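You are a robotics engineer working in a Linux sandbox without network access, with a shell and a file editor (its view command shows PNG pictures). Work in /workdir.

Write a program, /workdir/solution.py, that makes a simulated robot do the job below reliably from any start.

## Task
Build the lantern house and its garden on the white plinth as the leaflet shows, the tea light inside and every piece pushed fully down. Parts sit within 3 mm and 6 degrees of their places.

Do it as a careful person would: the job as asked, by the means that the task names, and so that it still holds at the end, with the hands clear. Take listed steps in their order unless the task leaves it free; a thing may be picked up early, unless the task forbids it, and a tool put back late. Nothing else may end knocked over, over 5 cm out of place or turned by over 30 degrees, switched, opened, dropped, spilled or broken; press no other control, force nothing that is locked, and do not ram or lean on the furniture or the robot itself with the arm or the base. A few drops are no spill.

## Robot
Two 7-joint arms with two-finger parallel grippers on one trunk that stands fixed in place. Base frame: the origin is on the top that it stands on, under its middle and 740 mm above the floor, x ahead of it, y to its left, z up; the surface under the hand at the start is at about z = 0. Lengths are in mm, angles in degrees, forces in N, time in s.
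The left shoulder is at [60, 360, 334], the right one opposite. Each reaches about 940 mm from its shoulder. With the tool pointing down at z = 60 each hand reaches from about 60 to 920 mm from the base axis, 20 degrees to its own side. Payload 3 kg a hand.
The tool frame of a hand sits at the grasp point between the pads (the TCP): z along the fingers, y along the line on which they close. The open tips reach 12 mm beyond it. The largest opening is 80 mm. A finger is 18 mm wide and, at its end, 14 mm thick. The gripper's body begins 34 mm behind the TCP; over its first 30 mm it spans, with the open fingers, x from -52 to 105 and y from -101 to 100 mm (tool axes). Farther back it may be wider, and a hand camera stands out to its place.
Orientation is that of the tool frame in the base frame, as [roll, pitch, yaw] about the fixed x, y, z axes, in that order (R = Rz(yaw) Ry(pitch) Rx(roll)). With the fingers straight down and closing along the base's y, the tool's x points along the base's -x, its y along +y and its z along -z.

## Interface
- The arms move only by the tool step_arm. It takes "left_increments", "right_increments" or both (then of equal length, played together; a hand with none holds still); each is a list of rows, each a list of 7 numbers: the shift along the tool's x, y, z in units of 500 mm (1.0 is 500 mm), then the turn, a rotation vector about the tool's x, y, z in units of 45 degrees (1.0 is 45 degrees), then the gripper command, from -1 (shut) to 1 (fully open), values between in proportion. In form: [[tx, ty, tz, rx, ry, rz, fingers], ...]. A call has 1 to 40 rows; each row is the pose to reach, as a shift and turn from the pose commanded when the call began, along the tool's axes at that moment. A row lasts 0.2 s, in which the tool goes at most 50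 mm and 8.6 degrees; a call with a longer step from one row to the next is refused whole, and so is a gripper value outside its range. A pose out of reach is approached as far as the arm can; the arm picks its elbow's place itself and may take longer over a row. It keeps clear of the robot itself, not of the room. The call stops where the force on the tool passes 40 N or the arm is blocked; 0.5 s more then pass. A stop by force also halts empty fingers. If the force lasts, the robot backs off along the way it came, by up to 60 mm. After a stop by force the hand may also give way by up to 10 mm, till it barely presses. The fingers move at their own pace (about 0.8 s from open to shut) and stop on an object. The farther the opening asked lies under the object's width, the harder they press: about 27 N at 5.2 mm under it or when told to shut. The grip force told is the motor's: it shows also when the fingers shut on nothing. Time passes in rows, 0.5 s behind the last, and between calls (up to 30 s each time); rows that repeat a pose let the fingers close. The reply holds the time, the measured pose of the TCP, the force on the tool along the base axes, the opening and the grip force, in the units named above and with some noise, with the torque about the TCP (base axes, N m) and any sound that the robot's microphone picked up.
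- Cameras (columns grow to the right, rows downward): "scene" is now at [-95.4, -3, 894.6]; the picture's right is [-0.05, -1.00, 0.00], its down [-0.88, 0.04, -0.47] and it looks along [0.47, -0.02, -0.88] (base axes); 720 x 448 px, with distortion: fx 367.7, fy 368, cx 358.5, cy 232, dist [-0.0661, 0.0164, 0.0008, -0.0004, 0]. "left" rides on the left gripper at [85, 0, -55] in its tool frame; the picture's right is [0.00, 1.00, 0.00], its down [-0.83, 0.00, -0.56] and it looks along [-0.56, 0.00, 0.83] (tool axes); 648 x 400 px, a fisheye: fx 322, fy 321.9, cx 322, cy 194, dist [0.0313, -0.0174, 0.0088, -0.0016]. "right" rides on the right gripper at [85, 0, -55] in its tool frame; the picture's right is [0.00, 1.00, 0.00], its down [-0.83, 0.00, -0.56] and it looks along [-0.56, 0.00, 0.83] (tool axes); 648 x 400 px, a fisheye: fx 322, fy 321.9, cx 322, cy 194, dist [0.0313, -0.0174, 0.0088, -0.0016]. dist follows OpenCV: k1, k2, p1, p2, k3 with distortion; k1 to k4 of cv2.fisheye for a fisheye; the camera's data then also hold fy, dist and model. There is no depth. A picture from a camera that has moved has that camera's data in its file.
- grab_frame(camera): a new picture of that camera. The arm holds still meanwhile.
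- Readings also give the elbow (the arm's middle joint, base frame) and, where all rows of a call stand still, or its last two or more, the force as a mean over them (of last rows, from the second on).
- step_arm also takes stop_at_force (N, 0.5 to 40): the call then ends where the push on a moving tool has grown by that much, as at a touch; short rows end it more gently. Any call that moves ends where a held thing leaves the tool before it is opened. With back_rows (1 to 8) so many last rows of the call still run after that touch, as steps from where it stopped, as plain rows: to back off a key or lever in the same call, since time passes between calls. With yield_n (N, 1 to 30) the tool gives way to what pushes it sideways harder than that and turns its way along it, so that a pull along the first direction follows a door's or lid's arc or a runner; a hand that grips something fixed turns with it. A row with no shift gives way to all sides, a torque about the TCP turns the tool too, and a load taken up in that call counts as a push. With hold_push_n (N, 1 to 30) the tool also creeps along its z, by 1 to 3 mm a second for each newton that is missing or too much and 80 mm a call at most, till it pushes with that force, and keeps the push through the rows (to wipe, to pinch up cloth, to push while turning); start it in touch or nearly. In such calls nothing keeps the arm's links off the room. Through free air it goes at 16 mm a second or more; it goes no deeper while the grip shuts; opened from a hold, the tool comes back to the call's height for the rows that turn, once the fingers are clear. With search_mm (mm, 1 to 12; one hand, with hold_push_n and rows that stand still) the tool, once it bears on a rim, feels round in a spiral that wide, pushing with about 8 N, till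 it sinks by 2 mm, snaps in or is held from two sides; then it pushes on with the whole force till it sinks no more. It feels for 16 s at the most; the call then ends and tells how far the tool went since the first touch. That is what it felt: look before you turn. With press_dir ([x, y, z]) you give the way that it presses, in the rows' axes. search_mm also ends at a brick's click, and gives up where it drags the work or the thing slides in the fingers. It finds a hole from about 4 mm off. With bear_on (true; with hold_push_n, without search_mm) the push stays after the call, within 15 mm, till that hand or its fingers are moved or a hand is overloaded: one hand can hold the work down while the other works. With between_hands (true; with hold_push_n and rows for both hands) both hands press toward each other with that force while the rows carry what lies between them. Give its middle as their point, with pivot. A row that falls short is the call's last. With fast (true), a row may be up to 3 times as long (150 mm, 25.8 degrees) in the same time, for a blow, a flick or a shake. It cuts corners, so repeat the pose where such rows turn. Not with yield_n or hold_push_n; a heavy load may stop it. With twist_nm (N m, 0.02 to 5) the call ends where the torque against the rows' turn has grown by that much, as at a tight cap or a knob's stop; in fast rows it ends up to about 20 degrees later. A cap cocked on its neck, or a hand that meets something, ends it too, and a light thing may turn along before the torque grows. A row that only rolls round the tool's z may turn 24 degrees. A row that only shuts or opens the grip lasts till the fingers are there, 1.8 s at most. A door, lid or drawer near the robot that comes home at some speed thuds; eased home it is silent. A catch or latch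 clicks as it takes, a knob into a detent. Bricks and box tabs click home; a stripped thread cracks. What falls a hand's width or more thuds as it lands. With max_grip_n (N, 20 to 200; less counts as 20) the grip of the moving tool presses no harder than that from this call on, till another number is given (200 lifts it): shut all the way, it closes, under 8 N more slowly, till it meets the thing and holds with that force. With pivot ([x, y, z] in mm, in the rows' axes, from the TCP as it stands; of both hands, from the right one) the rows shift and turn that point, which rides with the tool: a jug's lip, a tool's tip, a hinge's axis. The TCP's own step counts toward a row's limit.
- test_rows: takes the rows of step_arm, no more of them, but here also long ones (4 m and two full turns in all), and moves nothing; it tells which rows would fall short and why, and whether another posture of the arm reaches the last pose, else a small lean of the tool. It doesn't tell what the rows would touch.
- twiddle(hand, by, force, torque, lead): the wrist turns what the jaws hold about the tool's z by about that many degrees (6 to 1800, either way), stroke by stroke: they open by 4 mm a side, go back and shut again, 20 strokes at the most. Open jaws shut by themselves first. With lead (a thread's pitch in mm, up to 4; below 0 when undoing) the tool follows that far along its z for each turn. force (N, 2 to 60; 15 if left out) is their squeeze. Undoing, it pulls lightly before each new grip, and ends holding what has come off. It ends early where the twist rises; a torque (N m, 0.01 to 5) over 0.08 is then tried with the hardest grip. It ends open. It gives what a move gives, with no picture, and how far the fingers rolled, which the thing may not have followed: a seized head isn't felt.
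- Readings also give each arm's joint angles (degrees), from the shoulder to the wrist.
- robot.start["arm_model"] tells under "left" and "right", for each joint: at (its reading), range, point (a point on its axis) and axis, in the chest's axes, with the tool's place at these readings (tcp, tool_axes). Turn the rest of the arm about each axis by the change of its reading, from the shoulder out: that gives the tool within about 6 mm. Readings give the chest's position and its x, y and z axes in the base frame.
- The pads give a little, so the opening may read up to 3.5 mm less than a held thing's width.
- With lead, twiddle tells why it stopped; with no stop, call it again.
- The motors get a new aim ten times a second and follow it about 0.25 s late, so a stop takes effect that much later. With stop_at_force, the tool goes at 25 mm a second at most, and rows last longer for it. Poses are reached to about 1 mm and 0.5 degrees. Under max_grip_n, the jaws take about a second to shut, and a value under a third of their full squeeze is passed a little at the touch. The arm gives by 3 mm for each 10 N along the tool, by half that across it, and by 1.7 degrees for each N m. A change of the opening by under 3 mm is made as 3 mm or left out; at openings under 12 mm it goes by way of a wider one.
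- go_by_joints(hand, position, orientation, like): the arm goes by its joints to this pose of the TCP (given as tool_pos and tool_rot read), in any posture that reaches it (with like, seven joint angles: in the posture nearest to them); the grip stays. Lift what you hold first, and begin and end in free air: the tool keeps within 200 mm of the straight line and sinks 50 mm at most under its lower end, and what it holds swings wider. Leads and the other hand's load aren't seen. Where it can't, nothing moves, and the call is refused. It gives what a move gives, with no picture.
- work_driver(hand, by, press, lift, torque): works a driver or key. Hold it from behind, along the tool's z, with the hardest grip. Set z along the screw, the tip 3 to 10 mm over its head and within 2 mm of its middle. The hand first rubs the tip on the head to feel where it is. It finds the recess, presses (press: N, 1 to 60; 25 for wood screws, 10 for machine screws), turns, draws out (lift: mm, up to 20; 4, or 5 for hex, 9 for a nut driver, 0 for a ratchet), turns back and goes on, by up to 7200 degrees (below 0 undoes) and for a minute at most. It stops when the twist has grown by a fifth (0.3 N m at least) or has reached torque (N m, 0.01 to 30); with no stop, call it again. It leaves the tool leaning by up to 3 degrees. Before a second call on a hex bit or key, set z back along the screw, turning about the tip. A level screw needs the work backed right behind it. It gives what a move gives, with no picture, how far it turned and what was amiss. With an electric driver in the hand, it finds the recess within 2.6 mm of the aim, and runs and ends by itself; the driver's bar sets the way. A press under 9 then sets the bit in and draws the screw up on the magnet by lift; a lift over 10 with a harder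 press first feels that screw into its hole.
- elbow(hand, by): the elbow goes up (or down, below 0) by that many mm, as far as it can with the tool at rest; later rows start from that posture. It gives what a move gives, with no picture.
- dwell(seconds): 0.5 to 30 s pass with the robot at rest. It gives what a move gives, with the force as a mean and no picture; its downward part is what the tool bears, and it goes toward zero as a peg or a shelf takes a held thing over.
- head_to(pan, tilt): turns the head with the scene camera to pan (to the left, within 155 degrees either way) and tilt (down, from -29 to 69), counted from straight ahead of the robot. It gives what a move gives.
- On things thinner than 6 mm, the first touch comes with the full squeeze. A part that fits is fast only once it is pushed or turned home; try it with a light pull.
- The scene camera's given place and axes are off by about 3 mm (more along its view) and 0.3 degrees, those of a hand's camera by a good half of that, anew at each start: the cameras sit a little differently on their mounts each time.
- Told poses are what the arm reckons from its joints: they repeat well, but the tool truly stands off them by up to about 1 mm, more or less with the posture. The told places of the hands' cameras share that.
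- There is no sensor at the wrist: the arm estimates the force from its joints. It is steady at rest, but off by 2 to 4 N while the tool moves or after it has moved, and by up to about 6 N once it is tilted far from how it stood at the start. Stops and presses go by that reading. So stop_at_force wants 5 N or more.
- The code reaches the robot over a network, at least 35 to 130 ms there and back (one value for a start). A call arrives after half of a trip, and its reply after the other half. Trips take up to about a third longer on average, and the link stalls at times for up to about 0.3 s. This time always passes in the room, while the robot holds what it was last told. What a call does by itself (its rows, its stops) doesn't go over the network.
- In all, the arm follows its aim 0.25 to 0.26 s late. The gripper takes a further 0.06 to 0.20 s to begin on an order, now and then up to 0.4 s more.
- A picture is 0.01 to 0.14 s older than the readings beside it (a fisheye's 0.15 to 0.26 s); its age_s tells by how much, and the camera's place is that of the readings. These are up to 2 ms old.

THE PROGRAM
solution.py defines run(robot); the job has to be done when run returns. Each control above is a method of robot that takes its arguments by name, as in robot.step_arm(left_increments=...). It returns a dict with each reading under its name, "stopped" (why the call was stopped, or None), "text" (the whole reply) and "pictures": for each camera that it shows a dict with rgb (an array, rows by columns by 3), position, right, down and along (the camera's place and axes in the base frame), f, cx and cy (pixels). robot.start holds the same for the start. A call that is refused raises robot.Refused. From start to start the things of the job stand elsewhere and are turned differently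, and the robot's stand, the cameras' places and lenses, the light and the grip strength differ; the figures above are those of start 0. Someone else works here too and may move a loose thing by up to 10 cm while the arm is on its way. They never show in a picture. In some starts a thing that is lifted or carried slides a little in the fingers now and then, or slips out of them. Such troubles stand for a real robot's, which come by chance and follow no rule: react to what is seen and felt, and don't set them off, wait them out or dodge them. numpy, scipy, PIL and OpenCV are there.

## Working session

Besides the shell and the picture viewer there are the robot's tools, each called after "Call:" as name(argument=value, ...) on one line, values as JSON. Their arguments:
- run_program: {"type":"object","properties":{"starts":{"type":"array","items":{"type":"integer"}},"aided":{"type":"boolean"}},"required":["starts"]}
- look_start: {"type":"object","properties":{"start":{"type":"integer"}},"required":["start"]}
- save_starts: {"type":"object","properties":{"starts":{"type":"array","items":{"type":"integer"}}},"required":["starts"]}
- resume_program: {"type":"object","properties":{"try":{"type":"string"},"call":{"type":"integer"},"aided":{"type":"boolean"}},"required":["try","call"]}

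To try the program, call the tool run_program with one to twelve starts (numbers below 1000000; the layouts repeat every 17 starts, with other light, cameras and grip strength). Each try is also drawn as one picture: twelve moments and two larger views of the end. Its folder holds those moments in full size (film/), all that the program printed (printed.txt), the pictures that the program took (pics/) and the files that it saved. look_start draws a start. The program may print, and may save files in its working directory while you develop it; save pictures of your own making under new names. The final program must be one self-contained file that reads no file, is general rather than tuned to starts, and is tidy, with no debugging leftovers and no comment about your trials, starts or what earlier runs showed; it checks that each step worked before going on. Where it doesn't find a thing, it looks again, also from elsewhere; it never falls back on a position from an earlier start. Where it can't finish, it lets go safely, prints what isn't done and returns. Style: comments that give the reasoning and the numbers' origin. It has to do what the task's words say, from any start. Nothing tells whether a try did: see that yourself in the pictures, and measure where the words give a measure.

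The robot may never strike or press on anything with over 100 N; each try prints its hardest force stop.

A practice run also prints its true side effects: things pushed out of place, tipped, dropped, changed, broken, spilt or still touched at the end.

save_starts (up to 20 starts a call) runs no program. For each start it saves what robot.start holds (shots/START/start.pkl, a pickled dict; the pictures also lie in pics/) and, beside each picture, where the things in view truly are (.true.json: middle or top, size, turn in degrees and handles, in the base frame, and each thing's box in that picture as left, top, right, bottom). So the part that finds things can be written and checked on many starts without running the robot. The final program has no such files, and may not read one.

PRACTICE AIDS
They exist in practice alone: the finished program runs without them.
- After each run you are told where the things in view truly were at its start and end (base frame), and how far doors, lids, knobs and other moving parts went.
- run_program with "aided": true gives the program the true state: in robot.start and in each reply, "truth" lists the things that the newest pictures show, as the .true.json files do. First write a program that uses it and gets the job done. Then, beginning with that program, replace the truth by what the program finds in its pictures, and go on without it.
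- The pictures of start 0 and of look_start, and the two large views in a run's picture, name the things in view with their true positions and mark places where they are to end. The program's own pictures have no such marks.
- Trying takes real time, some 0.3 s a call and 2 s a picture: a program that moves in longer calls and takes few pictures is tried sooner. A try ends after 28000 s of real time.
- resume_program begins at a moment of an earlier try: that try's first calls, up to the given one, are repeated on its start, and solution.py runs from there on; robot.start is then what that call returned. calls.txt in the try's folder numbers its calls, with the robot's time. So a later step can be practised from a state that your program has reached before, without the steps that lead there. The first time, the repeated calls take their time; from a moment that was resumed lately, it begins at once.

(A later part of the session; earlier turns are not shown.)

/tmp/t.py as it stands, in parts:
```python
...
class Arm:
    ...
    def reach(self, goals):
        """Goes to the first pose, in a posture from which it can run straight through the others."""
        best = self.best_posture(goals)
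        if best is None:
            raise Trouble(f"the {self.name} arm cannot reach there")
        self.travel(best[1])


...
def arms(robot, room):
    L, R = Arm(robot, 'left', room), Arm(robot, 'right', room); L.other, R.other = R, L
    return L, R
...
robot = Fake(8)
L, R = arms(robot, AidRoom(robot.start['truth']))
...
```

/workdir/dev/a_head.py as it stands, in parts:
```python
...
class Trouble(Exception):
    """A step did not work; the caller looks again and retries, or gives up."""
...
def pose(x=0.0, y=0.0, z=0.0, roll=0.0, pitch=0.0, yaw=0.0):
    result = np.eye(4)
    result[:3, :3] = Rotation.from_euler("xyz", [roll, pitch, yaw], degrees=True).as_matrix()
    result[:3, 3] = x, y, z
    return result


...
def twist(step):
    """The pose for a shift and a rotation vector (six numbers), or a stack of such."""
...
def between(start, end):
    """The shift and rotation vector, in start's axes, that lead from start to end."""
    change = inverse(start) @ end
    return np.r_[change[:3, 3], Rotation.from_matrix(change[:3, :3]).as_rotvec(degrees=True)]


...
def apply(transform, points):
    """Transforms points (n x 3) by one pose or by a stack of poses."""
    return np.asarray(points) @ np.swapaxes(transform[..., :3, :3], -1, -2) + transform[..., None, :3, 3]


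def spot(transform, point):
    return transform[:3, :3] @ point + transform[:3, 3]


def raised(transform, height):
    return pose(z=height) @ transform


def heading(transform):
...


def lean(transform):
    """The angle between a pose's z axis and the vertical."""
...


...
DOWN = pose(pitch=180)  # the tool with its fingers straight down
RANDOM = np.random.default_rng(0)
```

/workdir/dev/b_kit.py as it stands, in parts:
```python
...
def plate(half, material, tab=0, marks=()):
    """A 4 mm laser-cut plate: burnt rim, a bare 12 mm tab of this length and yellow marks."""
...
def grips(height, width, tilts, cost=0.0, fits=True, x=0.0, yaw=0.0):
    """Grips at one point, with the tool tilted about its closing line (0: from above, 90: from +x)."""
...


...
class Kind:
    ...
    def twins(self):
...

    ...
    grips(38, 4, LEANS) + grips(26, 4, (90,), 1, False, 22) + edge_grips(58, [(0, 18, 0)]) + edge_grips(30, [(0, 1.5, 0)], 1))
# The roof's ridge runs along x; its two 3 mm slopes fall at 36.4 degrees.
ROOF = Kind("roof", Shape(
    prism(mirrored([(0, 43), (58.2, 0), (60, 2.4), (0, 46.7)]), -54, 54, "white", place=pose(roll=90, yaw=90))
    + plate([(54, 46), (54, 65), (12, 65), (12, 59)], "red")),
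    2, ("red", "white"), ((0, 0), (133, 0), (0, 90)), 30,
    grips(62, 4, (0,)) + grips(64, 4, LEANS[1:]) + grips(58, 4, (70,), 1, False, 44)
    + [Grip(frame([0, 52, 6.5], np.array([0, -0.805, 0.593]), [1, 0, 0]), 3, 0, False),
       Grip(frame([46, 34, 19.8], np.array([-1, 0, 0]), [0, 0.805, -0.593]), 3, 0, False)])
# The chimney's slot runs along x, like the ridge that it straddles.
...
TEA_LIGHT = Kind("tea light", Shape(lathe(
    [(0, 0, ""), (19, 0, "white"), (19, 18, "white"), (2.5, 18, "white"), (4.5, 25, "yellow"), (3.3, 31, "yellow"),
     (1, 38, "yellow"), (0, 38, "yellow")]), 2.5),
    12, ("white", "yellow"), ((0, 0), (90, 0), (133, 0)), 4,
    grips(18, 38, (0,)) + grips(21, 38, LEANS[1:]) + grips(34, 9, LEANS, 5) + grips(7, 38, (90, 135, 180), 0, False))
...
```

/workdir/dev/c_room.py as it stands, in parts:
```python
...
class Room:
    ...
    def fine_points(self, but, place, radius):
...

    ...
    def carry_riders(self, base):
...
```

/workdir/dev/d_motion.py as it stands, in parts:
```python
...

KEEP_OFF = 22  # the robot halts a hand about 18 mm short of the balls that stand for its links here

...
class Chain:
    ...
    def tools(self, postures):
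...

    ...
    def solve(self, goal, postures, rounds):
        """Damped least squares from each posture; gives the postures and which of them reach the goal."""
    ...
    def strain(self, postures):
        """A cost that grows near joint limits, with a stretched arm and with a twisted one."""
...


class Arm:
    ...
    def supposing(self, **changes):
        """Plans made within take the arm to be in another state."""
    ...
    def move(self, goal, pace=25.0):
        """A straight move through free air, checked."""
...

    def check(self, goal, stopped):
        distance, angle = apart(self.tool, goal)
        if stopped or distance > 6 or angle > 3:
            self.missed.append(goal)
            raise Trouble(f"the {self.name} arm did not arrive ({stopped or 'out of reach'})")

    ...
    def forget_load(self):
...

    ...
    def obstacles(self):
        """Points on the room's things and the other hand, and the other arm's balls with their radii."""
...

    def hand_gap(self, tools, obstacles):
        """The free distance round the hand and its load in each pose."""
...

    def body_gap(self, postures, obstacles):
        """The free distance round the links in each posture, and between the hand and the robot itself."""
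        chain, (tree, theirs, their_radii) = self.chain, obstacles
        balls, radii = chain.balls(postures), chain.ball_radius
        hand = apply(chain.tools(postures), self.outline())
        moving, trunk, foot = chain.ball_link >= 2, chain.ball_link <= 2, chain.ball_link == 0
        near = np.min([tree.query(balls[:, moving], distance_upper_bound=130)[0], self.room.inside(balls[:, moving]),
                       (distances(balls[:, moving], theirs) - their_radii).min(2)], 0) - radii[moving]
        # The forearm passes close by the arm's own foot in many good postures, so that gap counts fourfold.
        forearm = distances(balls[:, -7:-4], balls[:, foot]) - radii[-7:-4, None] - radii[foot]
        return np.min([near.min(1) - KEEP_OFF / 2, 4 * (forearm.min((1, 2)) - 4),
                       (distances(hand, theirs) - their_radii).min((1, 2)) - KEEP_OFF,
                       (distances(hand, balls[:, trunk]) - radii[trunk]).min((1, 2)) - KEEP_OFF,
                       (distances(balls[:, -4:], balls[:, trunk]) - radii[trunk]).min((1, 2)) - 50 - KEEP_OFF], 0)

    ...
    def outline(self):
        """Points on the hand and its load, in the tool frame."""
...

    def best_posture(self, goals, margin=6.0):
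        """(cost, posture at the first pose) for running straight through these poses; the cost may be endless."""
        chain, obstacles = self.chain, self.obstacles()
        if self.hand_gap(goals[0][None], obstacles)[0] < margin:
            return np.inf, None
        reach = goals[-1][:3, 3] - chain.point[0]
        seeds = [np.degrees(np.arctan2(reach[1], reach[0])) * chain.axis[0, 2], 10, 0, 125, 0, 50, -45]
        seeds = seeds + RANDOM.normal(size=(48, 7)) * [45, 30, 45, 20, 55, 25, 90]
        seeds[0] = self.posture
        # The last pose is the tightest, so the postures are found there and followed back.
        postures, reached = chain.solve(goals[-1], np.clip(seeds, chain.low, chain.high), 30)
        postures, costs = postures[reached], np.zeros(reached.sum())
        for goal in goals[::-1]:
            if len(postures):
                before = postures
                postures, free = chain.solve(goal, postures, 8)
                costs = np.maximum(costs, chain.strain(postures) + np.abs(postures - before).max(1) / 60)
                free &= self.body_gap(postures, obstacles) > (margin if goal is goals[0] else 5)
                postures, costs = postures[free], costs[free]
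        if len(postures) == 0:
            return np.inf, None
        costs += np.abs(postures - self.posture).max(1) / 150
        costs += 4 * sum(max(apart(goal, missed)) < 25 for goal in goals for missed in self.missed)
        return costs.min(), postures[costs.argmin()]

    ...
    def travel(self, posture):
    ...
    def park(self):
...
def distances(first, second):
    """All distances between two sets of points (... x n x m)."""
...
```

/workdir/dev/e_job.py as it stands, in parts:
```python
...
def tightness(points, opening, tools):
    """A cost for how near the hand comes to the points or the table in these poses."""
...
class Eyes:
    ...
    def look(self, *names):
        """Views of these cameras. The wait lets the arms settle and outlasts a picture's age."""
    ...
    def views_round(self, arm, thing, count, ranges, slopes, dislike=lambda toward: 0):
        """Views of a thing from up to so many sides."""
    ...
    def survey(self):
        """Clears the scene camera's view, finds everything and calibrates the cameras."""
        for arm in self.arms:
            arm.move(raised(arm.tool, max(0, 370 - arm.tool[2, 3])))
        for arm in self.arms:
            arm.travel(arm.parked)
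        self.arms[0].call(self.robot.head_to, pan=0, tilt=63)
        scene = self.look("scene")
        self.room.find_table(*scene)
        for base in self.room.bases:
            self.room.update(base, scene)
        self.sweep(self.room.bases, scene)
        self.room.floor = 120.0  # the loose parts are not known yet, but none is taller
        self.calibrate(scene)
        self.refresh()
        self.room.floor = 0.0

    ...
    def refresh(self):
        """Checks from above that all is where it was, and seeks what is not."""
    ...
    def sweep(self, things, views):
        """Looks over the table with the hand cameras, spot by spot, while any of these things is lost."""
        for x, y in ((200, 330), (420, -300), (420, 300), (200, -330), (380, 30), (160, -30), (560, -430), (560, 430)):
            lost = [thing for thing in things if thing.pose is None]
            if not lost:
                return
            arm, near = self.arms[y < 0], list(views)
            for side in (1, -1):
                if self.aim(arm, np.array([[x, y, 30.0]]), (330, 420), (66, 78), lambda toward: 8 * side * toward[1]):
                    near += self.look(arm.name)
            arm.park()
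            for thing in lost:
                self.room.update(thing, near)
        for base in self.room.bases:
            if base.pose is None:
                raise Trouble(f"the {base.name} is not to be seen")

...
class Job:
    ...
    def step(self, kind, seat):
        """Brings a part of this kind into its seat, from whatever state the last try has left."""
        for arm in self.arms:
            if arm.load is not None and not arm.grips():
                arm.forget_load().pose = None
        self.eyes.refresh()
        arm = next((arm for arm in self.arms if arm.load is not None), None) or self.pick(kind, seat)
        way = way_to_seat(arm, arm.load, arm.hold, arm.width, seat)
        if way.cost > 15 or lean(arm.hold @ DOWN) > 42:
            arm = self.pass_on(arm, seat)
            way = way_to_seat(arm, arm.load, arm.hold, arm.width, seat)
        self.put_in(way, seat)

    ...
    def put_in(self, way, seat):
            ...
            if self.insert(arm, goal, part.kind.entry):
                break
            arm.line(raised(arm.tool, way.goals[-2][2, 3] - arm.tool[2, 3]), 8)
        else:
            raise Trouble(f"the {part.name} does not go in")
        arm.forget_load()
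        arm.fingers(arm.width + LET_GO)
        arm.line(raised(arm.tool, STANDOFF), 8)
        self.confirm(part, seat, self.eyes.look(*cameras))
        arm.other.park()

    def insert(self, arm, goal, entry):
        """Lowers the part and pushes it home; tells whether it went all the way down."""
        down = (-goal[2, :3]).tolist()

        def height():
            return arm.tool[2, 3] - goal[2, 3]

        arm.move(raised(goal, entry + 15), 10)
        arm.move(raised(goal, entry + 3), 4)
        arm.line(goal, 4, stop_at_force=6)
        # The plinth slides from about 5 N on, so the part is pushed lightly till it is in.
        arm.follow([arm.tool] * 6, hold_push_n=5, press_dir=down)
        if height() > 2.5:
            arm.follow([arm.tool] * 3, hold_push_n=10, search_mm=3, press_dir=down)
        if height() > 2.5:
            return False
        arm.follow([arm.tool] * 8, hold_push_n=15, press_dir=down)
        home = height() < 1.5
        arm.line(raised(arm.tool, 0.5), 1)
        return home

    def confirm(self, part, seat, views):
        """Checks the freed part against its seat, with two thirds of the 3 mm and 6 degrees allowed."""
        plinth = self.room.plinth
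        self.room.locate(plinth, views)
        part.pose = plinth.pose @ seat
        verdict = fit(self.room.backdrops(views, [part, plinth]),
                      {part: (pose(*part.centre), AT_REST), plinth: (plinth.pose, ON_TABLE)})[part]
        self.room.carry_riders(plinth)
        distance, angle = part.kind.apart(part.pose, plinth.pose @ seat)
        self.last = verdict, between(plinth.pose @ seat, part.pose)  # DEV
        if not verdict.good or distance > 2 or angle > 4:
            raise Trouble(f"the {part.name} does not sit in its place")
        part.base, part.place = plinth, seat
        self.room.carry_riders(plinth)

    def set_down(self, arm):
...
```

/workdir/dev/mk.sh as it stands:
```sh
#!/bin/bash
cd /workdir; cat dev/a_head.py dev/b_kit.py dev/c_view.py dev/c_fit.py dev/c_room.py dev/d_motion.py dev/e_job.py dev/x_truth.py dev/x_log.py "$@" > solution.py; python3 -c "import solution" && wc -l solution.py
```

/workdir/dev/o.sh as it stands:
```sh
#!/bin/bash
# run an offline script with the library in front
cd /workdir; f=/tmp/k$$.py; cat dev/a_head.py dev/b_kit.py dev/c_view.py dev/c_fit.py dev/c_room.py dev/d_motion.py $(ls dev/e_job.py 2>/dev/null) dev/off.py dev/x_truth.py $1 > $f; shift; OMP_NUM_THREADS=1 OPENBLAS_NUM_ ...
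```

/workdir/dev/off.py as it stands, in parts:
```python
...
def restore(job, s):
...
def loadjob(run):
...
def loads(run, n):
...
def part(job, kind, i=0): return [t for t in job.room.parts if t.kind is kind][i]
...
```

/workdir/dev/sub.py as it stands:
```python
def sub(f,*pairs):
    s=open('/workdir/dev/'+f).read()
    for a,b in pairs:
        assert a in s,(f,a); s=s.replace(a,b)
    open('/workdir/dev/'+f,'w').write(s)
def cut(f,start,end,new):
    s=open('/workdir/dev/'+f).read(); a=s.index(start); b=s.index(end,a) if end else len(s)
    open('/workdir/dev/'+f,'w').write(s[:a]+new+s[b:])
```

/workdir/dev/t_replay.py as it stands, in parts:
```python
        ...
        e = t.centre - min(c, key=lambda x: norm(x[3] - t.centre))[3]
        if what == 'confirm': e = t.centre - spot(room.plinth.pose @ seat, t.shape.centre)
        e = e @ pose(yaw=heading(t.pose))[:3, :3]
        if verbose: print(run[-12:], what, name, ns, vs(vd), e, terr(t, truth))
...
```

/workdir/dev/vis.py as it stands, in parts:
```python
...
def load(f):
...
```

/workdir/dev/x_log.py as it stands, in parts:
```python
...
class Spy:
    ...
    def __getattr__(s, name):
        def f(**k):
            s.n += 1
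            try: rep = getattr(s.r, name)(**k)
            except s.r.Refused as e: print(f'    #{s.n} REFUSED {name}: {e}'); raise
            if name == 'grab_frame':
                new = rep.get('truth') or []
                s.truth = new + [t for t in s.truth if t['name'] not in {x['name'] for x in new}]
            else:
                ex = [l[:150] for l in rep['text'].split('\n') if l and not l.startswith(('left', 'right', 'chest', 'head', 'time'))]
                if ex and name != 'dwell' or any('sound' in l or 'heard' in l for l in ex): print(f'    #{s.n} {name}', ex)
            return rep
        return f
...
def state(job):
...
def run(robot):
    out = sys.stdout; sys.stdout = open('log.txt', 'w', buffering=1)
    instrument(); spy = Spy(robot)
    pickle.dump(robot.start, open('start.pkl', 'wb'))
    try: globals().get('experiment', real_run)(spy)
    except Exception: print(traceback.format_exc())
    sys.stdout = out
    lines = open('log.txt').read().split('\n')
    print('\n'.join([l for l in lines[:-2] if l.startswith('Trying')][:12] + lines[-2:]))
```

```bash
cd /workdir; cat > /tmp/e.py <<'EOF'
from sub import *
sub('b_kit.py',('[(0, 43), (58.2, 0), (60, 2.4), (0, 46.7)]), -54, 54,','[(0, 43), (58, 0), (60.4, 3.2), (0, 48)]), -54.2, 54.2,'),('two 3 mm slopes','two 4 mm slopes'),
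('plate([(54, 46), (54, 65), (12, 65), (12, 59)]','plate([(54, 46.6), (54, 65.2), (12, 65.2), (12, 58.5)]'),
('[0, 52, 6.5], np.array([0, -0.805, 0.593]), [1, 0, 0]), 3,','[0, 52, 7], np.array([0, -0.805, 0.593]), [1, 0, 0]), 4,'),
('[46, 34, 19.8], np.array([-1, 0, 0]), [0, 0.805, -0.593]), 3,','[46, 34, 20.3], np.array([-1, 0, 0]), [0, 0.805, -0.593]), 4,'))
EOF
PYTHONPATH=dev python3 /tmp/e.py; head -22 runs/017_start5/log.txt | cut -c1-200 | tail -n +5;  cat > /tmp/a.py <<'EOF'
ns=[l for l in open('/workdir/runs/017_start5/log.txt') if l.startswith('==')]
job=loads('017_start5',int(ns[1].split()[1][1:])); t=part(job,TEA_LIGHT); room=job.room
pts=room.fine_points(t,t.centre,260)
for arm in job.arms:
  res=[]
  for gi,g in enumerate(TEA_LIGHT.grips[:10]):
    for ti,tw in enumerate(TEA_LIGHT.twins()):
        T=t.pose@tw@g.tool
        tg=tightness(pts,g.width+8,[T@pose(z=-b) for b in (0,15,30,55)])
        if tg==np.inf: continue
        c=arm.chain; q,ok=c.solve(T,np.clip(np.array([0,10,0,125,0,50,-45])+RANDOM.normal(size=(200,7))*[60,30,45,20,55,25,90],c.low,c.high),40); q=q[ok]
        with arm.supposing(width=g.width+8): gap=arm.body_gap(q,arm.obstacles()).max() if len(q) else -999
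        res.append((round(gap),gi,ti,round(tg,1),round(lean(T@DOWN)),round(heading(T)),round(arm.hand_gap((T@pose(z=-55))[None],arm.obstacles())[0])))
  print(arm.name,sorted(res)[::-1][:6])
EOF
dev/o.sh /tmp/a.py | sed 's/np.float64//g'
```

```text
  calib [array([ 0.8, -0.7, -0.1,  0.2,  2. , -0.4]), array([-0.7, -0.1,  0.6, -0.2,  1.2,  0.9]), array([ 2.2,  0.8,  2.8, -0.7,  0.6, -0.3])] TRUE d [-0.3  0.5  0.5] tilt 0 dyaw -0.4
  locate* roof [31] True [s0.92 c0.79 g0.65 e0.81] [ 440.  -211.    43.6] yaw -0 lean 2 TRUE d [ 0.  -1.   2.6] tilt 0 dyaw -0.0 [5.8 3.3 3.1] 0.9s
  locate* snowman [31] True [s0.58 c0.42 g0.02 e0.81] [ 356.4 -231.7   42.2] yaw -21 lean 5 TRUE d [ 2.4 -0.7  0.2] tilt 0 [3.5 1.4 1.4] 1.0s
  locate* chimney [31] True [s0.64 c0.78 g0.53 e0.88] [ 304.3 -234.3   31. ] yaw -2 lean 1 TRUE d [-0.7  0.7  1. ] tilt 0 dyaw -1.8 [5.1 5.  5. ] 0.8s
  locate* tea light [31] True [s0.84 c0.69 g0.36 e0.61] [226.3 342.7  18.4] yaw 104 lean 119 TRUE d [-1.7  9.7 -5.6] tilt 23 [3.8 4.4 4.2] 0.9s
== #31 tea light t=52.0 cpu=12
  locate* tea light [36, 39] True [s0.95 c0.72 g0.51 e0.92] [228.3 334.3  24.2] yaw 4 lean 23 TRUE d [0.3 1.3 0.2] tilt 23 [5.5 5.5 3. ] 1.6s
  plan inf None 7.7s
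Trying again, as no tea light can be reached.
== #39 tea light t=71.5 cpu=28
  locate* tea light [45, 48] True [s0.96 c0.72 g0.53 e0.92] [228.  334.5  24.2] yaw 3 lean 23 TRUE d [-0.   1.5  0.2] tilt 23 [5.5 5.4 3.1] 1.8s
  plan inf None 7.2s
Trying again, as no tea light can be reached.
== #48 tea light t=101.5 cpu=43
  locate* tea light [54, 57] True [s0.95 c0.69 g0.50 e0.87] [226.8 332.9  25.4] yaw 3 lean 23 TRUE d [-1.2 -0.1  1.4] tilt 23 [5.2 5.2 5.1] 1.6s
  plan inf None 7.7s
Trying again, as no tea light can be reached.
== #57 tea light t=131.7 cpu=59
left [(-7, 2, 6, 0.0, 8, 4, 50), (-8, 7, 5, 0.0, 12, -25, 68), (-8, 2, 5, 0.0, 12, -25, 50), (-9, 7, 6, 0.0, 8, 4, 79), (-13, 4, 4, (2.3), 27, -48, 43), (-15, 9, 4, 0.0, 27, -48, 55)]
right [(-36, 2, 6, 0.0, 8, 4, -19), (-39, 3, 1, 0.0, 15, -150, -17), (-39, 2, 7, 0.0, 12, 33, -43), (-39, 1, 1, 0.0, 12, -147, -43), (-41, 7, 6, 0.0, 8, 4, -24), (-45, 8, 1, 0.0, 15, -150, -21)]
```

```bash
cd /workdir; cat > dev/e9.py <<'EOF'

def experiment(robot):
    job = Job(robot)
    for arm in job.arms: arm.move(raised(arm.tool, max(0, 370 - arm.tool[2, 3])))
    for arm in job.arms: arm.travel(arm.parked)
    out = []; rng = np.random.default_rng(int(abs(robot.start['left_tool_pos'][0]) * 10))
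    for i in range(260):
        arm = job.arms[i % 4 == 3]
        a, r = np.radians(rng.uniform(-70, 10)), rng.uniform(140, 230)
        T = pose(60 + r * np.cos(a), 360 + r * np.sin(a), rng.uniform(18, 80)) @ twist([0, 0, 0, *rng.normal(size=2) * 14, 0]) @ pose(yaw=rng.uniform(-180, 180)) @ DOWN
        rows = [[*(between(arm.tool, T) / [500, 500, 500, 45, 45, 45]).tolist(), 0.3]]
        try: txt = robot.r.test_rows(**{arm.name + '_increments': rows})['text']
        except robot.Refused as e: txt = 'REF ' + str(e)
        out.append((arm.name, T, txt))
    pickle.dump((out, state(job)), open('reach.pkl', 'wb'))
EOF
dev/mk.sh dev/e9.py
```

```text
1916 solution.py
```

Call:
run_program(starts=[5], aided=true)

```text
start 5: the program ran to its end; ended at 29 s after 264 calls; force stops 0; side effects: none; picture: runs/018_start5/film.png
truly, at the start (base frame, mm): house plinth middle [305.0, 58.0, 11.0], turned -161.0 degrees; battery tea light middle [228.0, 333.0, 24.0], turned 11.0 degrees; door gable middle [447.0, 352.0, 62.0], turned -86.0 degrees; window gable middle [512.0, 356.0, 62.0], turned -86.0 degrees; side wall middle [318.0, 343.0, 36.0], turned -86.0 degrees; dark fir half middle [374.0, 477.0, 47.0], turned -86.0 degrees; pale fir half middle [440.0, -335.0, 48.0], turned -90.0 degrees; picket fence middle [310.0, -335.0, 28.0], turned -90.0 degrees; side wall middle [383.0, 348.0, 36.0], turned -86.0 degrees; dark fir half middle [439.0, 482.0, 47.0], turned -86.0 degrees; pale fir half middle [500.0, -335.0, 48.0], turned -90.0 degrees; picket fence middle [370.0, -335.0, 28.0], turned -90.0 degrees; house roof middle [440.0, -210.0, 41.0], turned -90.0 degrees; brick chimney middle [305.0, -235.0, 30.0], turned -90.0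 degrees; wooden snowman middle [354.0, -231.0, 42.0], turned -38.0 degrees; house leaflet middle [630.0, 45.0, 133.0], turned -90.0 degrees
truly, at the end (base frame, mm): house plinth middle [305.0, 58.0, 11.0], turned -161.0 degrees; battery tea light middle [228.0, 333.0, 24.0], turned 11.0 degrees; door gable middle [447.0, 352.0, 62.0], turned -86.0 degrees; window gable middle [512.0, 356.0, 62.0], turned -86.0 degrees; side wall middle [318.0, 343.0, 36.0], turned -86.0 degrees; dark fir half middle [374.0, 477.0, 47.0], turned -86.0 degrees; pale fir half middle [440.0, -335.0, 48.0], turned -90.0 degrees; picket fence middle [310.0, -335.0, 28.0], turned -90.0 degrees; side wall middle [383.0, 348.0, 36.0], turned -86.0 degrees; dark fir half middle [439.0, 482.0, 47.0], turned -86.0 degrees; pale fir half middle [500.0, -335.0, 48.0], turned -90.0 degrees; picket fence middle [370.0, -335.0, 28.0], turned -90.0 degrees; house roof middle [440.0, -210.0, 41.0], turned -90.0 degrees; brick chimney middle [305.0, -235.0, 30.0], turned -90.0 degrees; wooden snowman middle [354.0, -231.0, 42.0], turned -38.0 degrees; parts board middle [384.0, 403.0, 10.0], turned -86.0 degrees
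```

```bash
cd /workdir; python3 -c "
import pickle,re,collections
o,s=pickle.load(open('runs/018_start5/reach.pkl','rb'))
c=collections.Counter(re.sub(r'-?[\d.]+','N',t)[:420] for n,T,t in o)
for k,v in c.most_common(9): print(v,repr(k))
"
```

```text
57 "left hand would fall short: row N (row N: the arm would meet the robot's body; short by N mm and N degrees; another posture of the arm reaches the last pose)"
47 "left hand would fall short: row N (row N: the arm would meet the robot's body; short by N mm and N degrees; no clear posture reaches the last pose from here; it does with the tool turned by [N, N, N] degrees about the base axes)"
34 'every row is in reach'
20 "right hand would fall short: row N (row N: the arm would meet the robot's body; short by N mm and N degrees; no clear posture reaches the last pose from here; it does with the tool turned by [N, N, N] degrees about the base axes)"
18 'left hand would fall short: row N (row N: joint N, N at its end (N is at the shoulder); short by N mm and N degrees; no clear posture reaches the last pose from here)'
16 'left hand would fall short: row N (row N: joint N, N at its end (N is at the shoulder); short by N mm and N degrees; another posture of the arm reaches the last pose)'
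16 "left hand would fall short: row N (row N: the arm would meet the robot's body; short by N mm and N degrees; no clear posture reaches the last pose from here)"
13 'left hand would fall short: row N (row N: joint N, N at its end (N is at the shoulder); short by N mm and N degrees; no clear posture reaches the last pose from here; it does with the tool turned by [N, N, N] degrees about the base axes)'
8 "right hand would fall short: row N (row N: the arm would meet the robot's body; short by N mm and N degrees; no clear posture reaches the last pose from here)"
```

```bash
cd /workdir; cat > /tmp/a.py <<'EOF'
o,s=pickle.load(open('runs/018_start5/reach.pkl','rb')); job=loadjob('018_start5'); restore(job,s)
D=[]
for n,T,txt in o:
    arm=job.arms[n=='right']; c=arm.chain; ok_='every row' in txt or 'another posture' in txt
    q,ok=c.solve(T,np.clip(np.array([0,10,0,125,0,50,-45])+RANDOM.normal(size=(300,7))*[70,35,60,20,70,30,90],c.low,c.high),40); q=q[ok]
    D.append((n,T,ok_,q))
pickle.dump(D,open('/tmp/D.pkl','wb'))
EOF
dev/o.sh /tmp/a.py; cat > /tmp/b.py <<'EOF'
o,s=pickle.load(open('runs/018_start5/reach.pkl','rb')); job=loadjob('018_start5'); restore(job,s)
D=pickle.load(open('/tmp/D.pkl','rb')); R=[]
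print(job.arms[0].chain.low,job.arms[0].chain.high)
for n,T,ok,q in D:
    arm=job.arms[n=='right']; c=arm.chain; arm.width=52
    if not len(q): R.append((n,ok,None)); continue
    balls,radii=c.balls(q),c.ball_radius; hand=apply(c.tools(q),arm.outline()); trunk,foot=c.ball_link<=2,c.ball_link==0
    th=arm.other.chain.balls(arm.other.posture)[0]
    t=np.array([(distances(balls[:,-7:-4],balls[:,foot])-radii[-7:-4,None]-radii[foot]).min((1,2)),
      (distances(hand,balls[:,trunk])-radii[trunk]).min((1,2)), (distances(balls[:,-4:],balls[:,trunk])-radii[trunk]).min((1,2))-55,
      (distances(hand,th)-radii).min((1,2)), (distances(balls,th)-radii-radii[:,None]).min((1,2))]).T
    R.append((n,ok,t))
print('noIK',[int(ok) for n,ok,t in R if t is None])
L=[(ok,t) for n,ok,t in R if t is not None and n=='left']; print(len(L),sum(ok for ok,t in L))
res=[]
for th in itertools.product(range(-30,21,4),range(-10,41,4),range(-20,31,4)):
    p=np.array([(t[:,:3]>th).all(1).any() for ok,t in L]); y=np.array([ok for ok,t in L])
    res.append((int((p!=y).sum()),int((p&~y).sum()),th))
print(sorted(res)[:8]); print(sorted(res,key=lambda r:(r[1],r[0]))[:4])
p=np.array([(t[:,:3]>(5,27,22)).all(1).any() for ok,t in L]); print('now',(p&~y).sum(),(~p&y).sum())
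L=[(ok,t) for n,ok,t in R if t is not None and n=='right']; res=[]
for th in itertools.product(range(-30,41,3),range(-40,41,3)):
    p=np.array([(t[:,3:]>th).all(1).any() for ok,t in L]); y=np.array([ok for ok,t in L])
    res.append((int((p!=y).sum()),int((p&~y).sum()),th))
print(len(L),y.sum(),sorted(res)[:8])
EOF
dev/o.sh /tmp/b.py
```

```text
[-164.  -99. -164.    6. -164.  -33. -209.] [164.  99. 164. 174. 164. 179. 119.]
noIK [0, 0, 0, 0, 0, 0, 0, 0, 0, 0, 0, 0, 0, 0, 0, 0, 0, 0, 0, 0, 0, 0, 0, 0, 0, 0, 0]
172 93
[(13, 6, (-30, 14, 12)), (13, 6, (-26, 14, 12)), (13, 6, (-22, 14, 12)), (13, 6, (-18, 14, 12)), (13, 6, (-14, 14, 12)), (13, 6, (-10, 14, 12)), (13, 6, (-6, 14, 12)), (13, 6, (-2, 14, 12))]
[(33, 0, (-30, 30, 0)), (33, 0, (-30, 30, 4)), (33, 0, (-30, 30, 8)), (33, 0, (-30, 30, 12))]
now 1 29
61 26 [(2, 1, (6, -13)), (2, 1, (6, -10)), (2, 1, (9, -13)), (2, 1, (9, -10)), (3, 0, (6, 11)), (3, 0, (6, 14)), (3, 0, (9, 11)), (3, 0, (9, 14))]
```

```bash
cd /workdir; cat > /tmp/e.py <<'EOF'
from sub import *
sub('d_motion.py',('KEEP_OFF = 22  # the robot halts a hand about 18 mm short of the balls that stand for its links here',
'KEEP_OFF = 9  # the robot halts a hand 9 to 30 mm short of the balls that stand for its links here'),
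('near.min(1) - KEEP_OFF / 2, 4 * (forearm.min((1, 2)) - 4)','near.min(1) - KEEP_OFF, 4 * forearm.min((1, 2))'),
('- 50 - KEEP_OFF','- 55 - KEEP_OFF'),
('''                costs = np.maximum(costs, chain.strain(postures) + np.abs(postures - before).max(1) / 60)
                free &= self.body_gap(postures, obstacles) > (margin if goal is goals[0] else 5)
''','''                gaps = self.body_gap(postures, obstacles)
                costs = np.maximum(costs, chain.strain(postures) + np.abs(postures - before).max(1) / 60
                                   + np.maximum(22 - gaps, 0) / 4)
                free &= gaps > (margin if goal is goals[0] else 0)
'''),
('margin=6.0','margin=4.0'),
('''            self.missed.append(goal)
''','''            self.missed += [] if stopped else [goal]
'''))
sub('e_job.py',('''        for arm in self.arms:
            arm.park()
        scene = self.look("scene")
        things''','''        for arm in self.arms:
            if arm.load is None:
                arm.park()
        scene = self.look("scene")
        things'''),
('''            arm, near = self.arms[y < 0], list(views)
''','''            arm, near = min(self.arms, key=lambda arm: (arm.load is not None, -arm.side * y)), list(views)
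'''),
('arm.forget_load().pose = None\n        self.eyes.refresh()','arm.forget_load().pose = self.room.plinth.pose @ seat\n        self.eyes.refresh()'),
('home = height() < 1.5','home = height() < 2.5'),
('''        self.confirm(part, seat, self.eyes.look(*cameras))
        arm.other.park()
''','''        if not self.confirm(part, seat, self.eyes.look(*cameras)):
            arm.other.park()
            if not self.confirm(part, seat, self.eyes.views_round(arm, part, 3, (220, 270, 320), (40, 52, 64))):
                raise Trouble(f"the {part.name} does not sit in its place")
        arm.other.park()
'''),
('''        if not verdict.good or distance > 2 or angle > 4:
            raise Trouble(f"the {part.name} does not sit in its place")
        part.base, part.place = plinth, seat
        self.room.carry_riders(plinth)
''','''        if verdict.good and distance < 2.5 and angle < 5:
            part.base, part.place = plinth, seat
        part.pose = plinth.pose @ seat
        return part.base is plinth
'''),('with two thirds of the 3 mm and 6 degrees allowed','with a little less than the 3 mm and 6 degrees allowed'))
sub('t_replay.py',("if what == 'confirm': e = t.centre - spot(room.plinth.pose @ seat, t.shape.centre)\n        e = e @ pose(yaw=heading(t.pose))[:3, :3]",
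"e = spot(twist(job.last[1]), t.shape.centre) - t.shape.centre if what == 'confirm' else e @ pose(yaw=heading(t.pose))[:3, :3]"))
sub('x_log.py',("""            else:
                ex = [l[:150] for l in rep['text'].split('\\n') if l and not l.startswith(('left', 'right', 'chest', 'head', 'time'))]""",
"""            else:
                ex = [l[:110] for l in rep['text'].split('\\n') if l and not l.startswith(('left_', 'right_', 'chest', 'head', 'time')) and 'joints allow' not in l]"""),
("[l for l in lines[:-2] if l.startswith('Trying')][:12]","[l[17:90] for l in lines[:-2] if l.startswith('Trying')][:6]"),("+ lines[-2:]","+ [l[:120] for l in lines[-2:]]"))
EOF
PYTHONPATH=dev python3 /tmp/e.py; dev/mk.sh
```

```text
1907 solution.py
```

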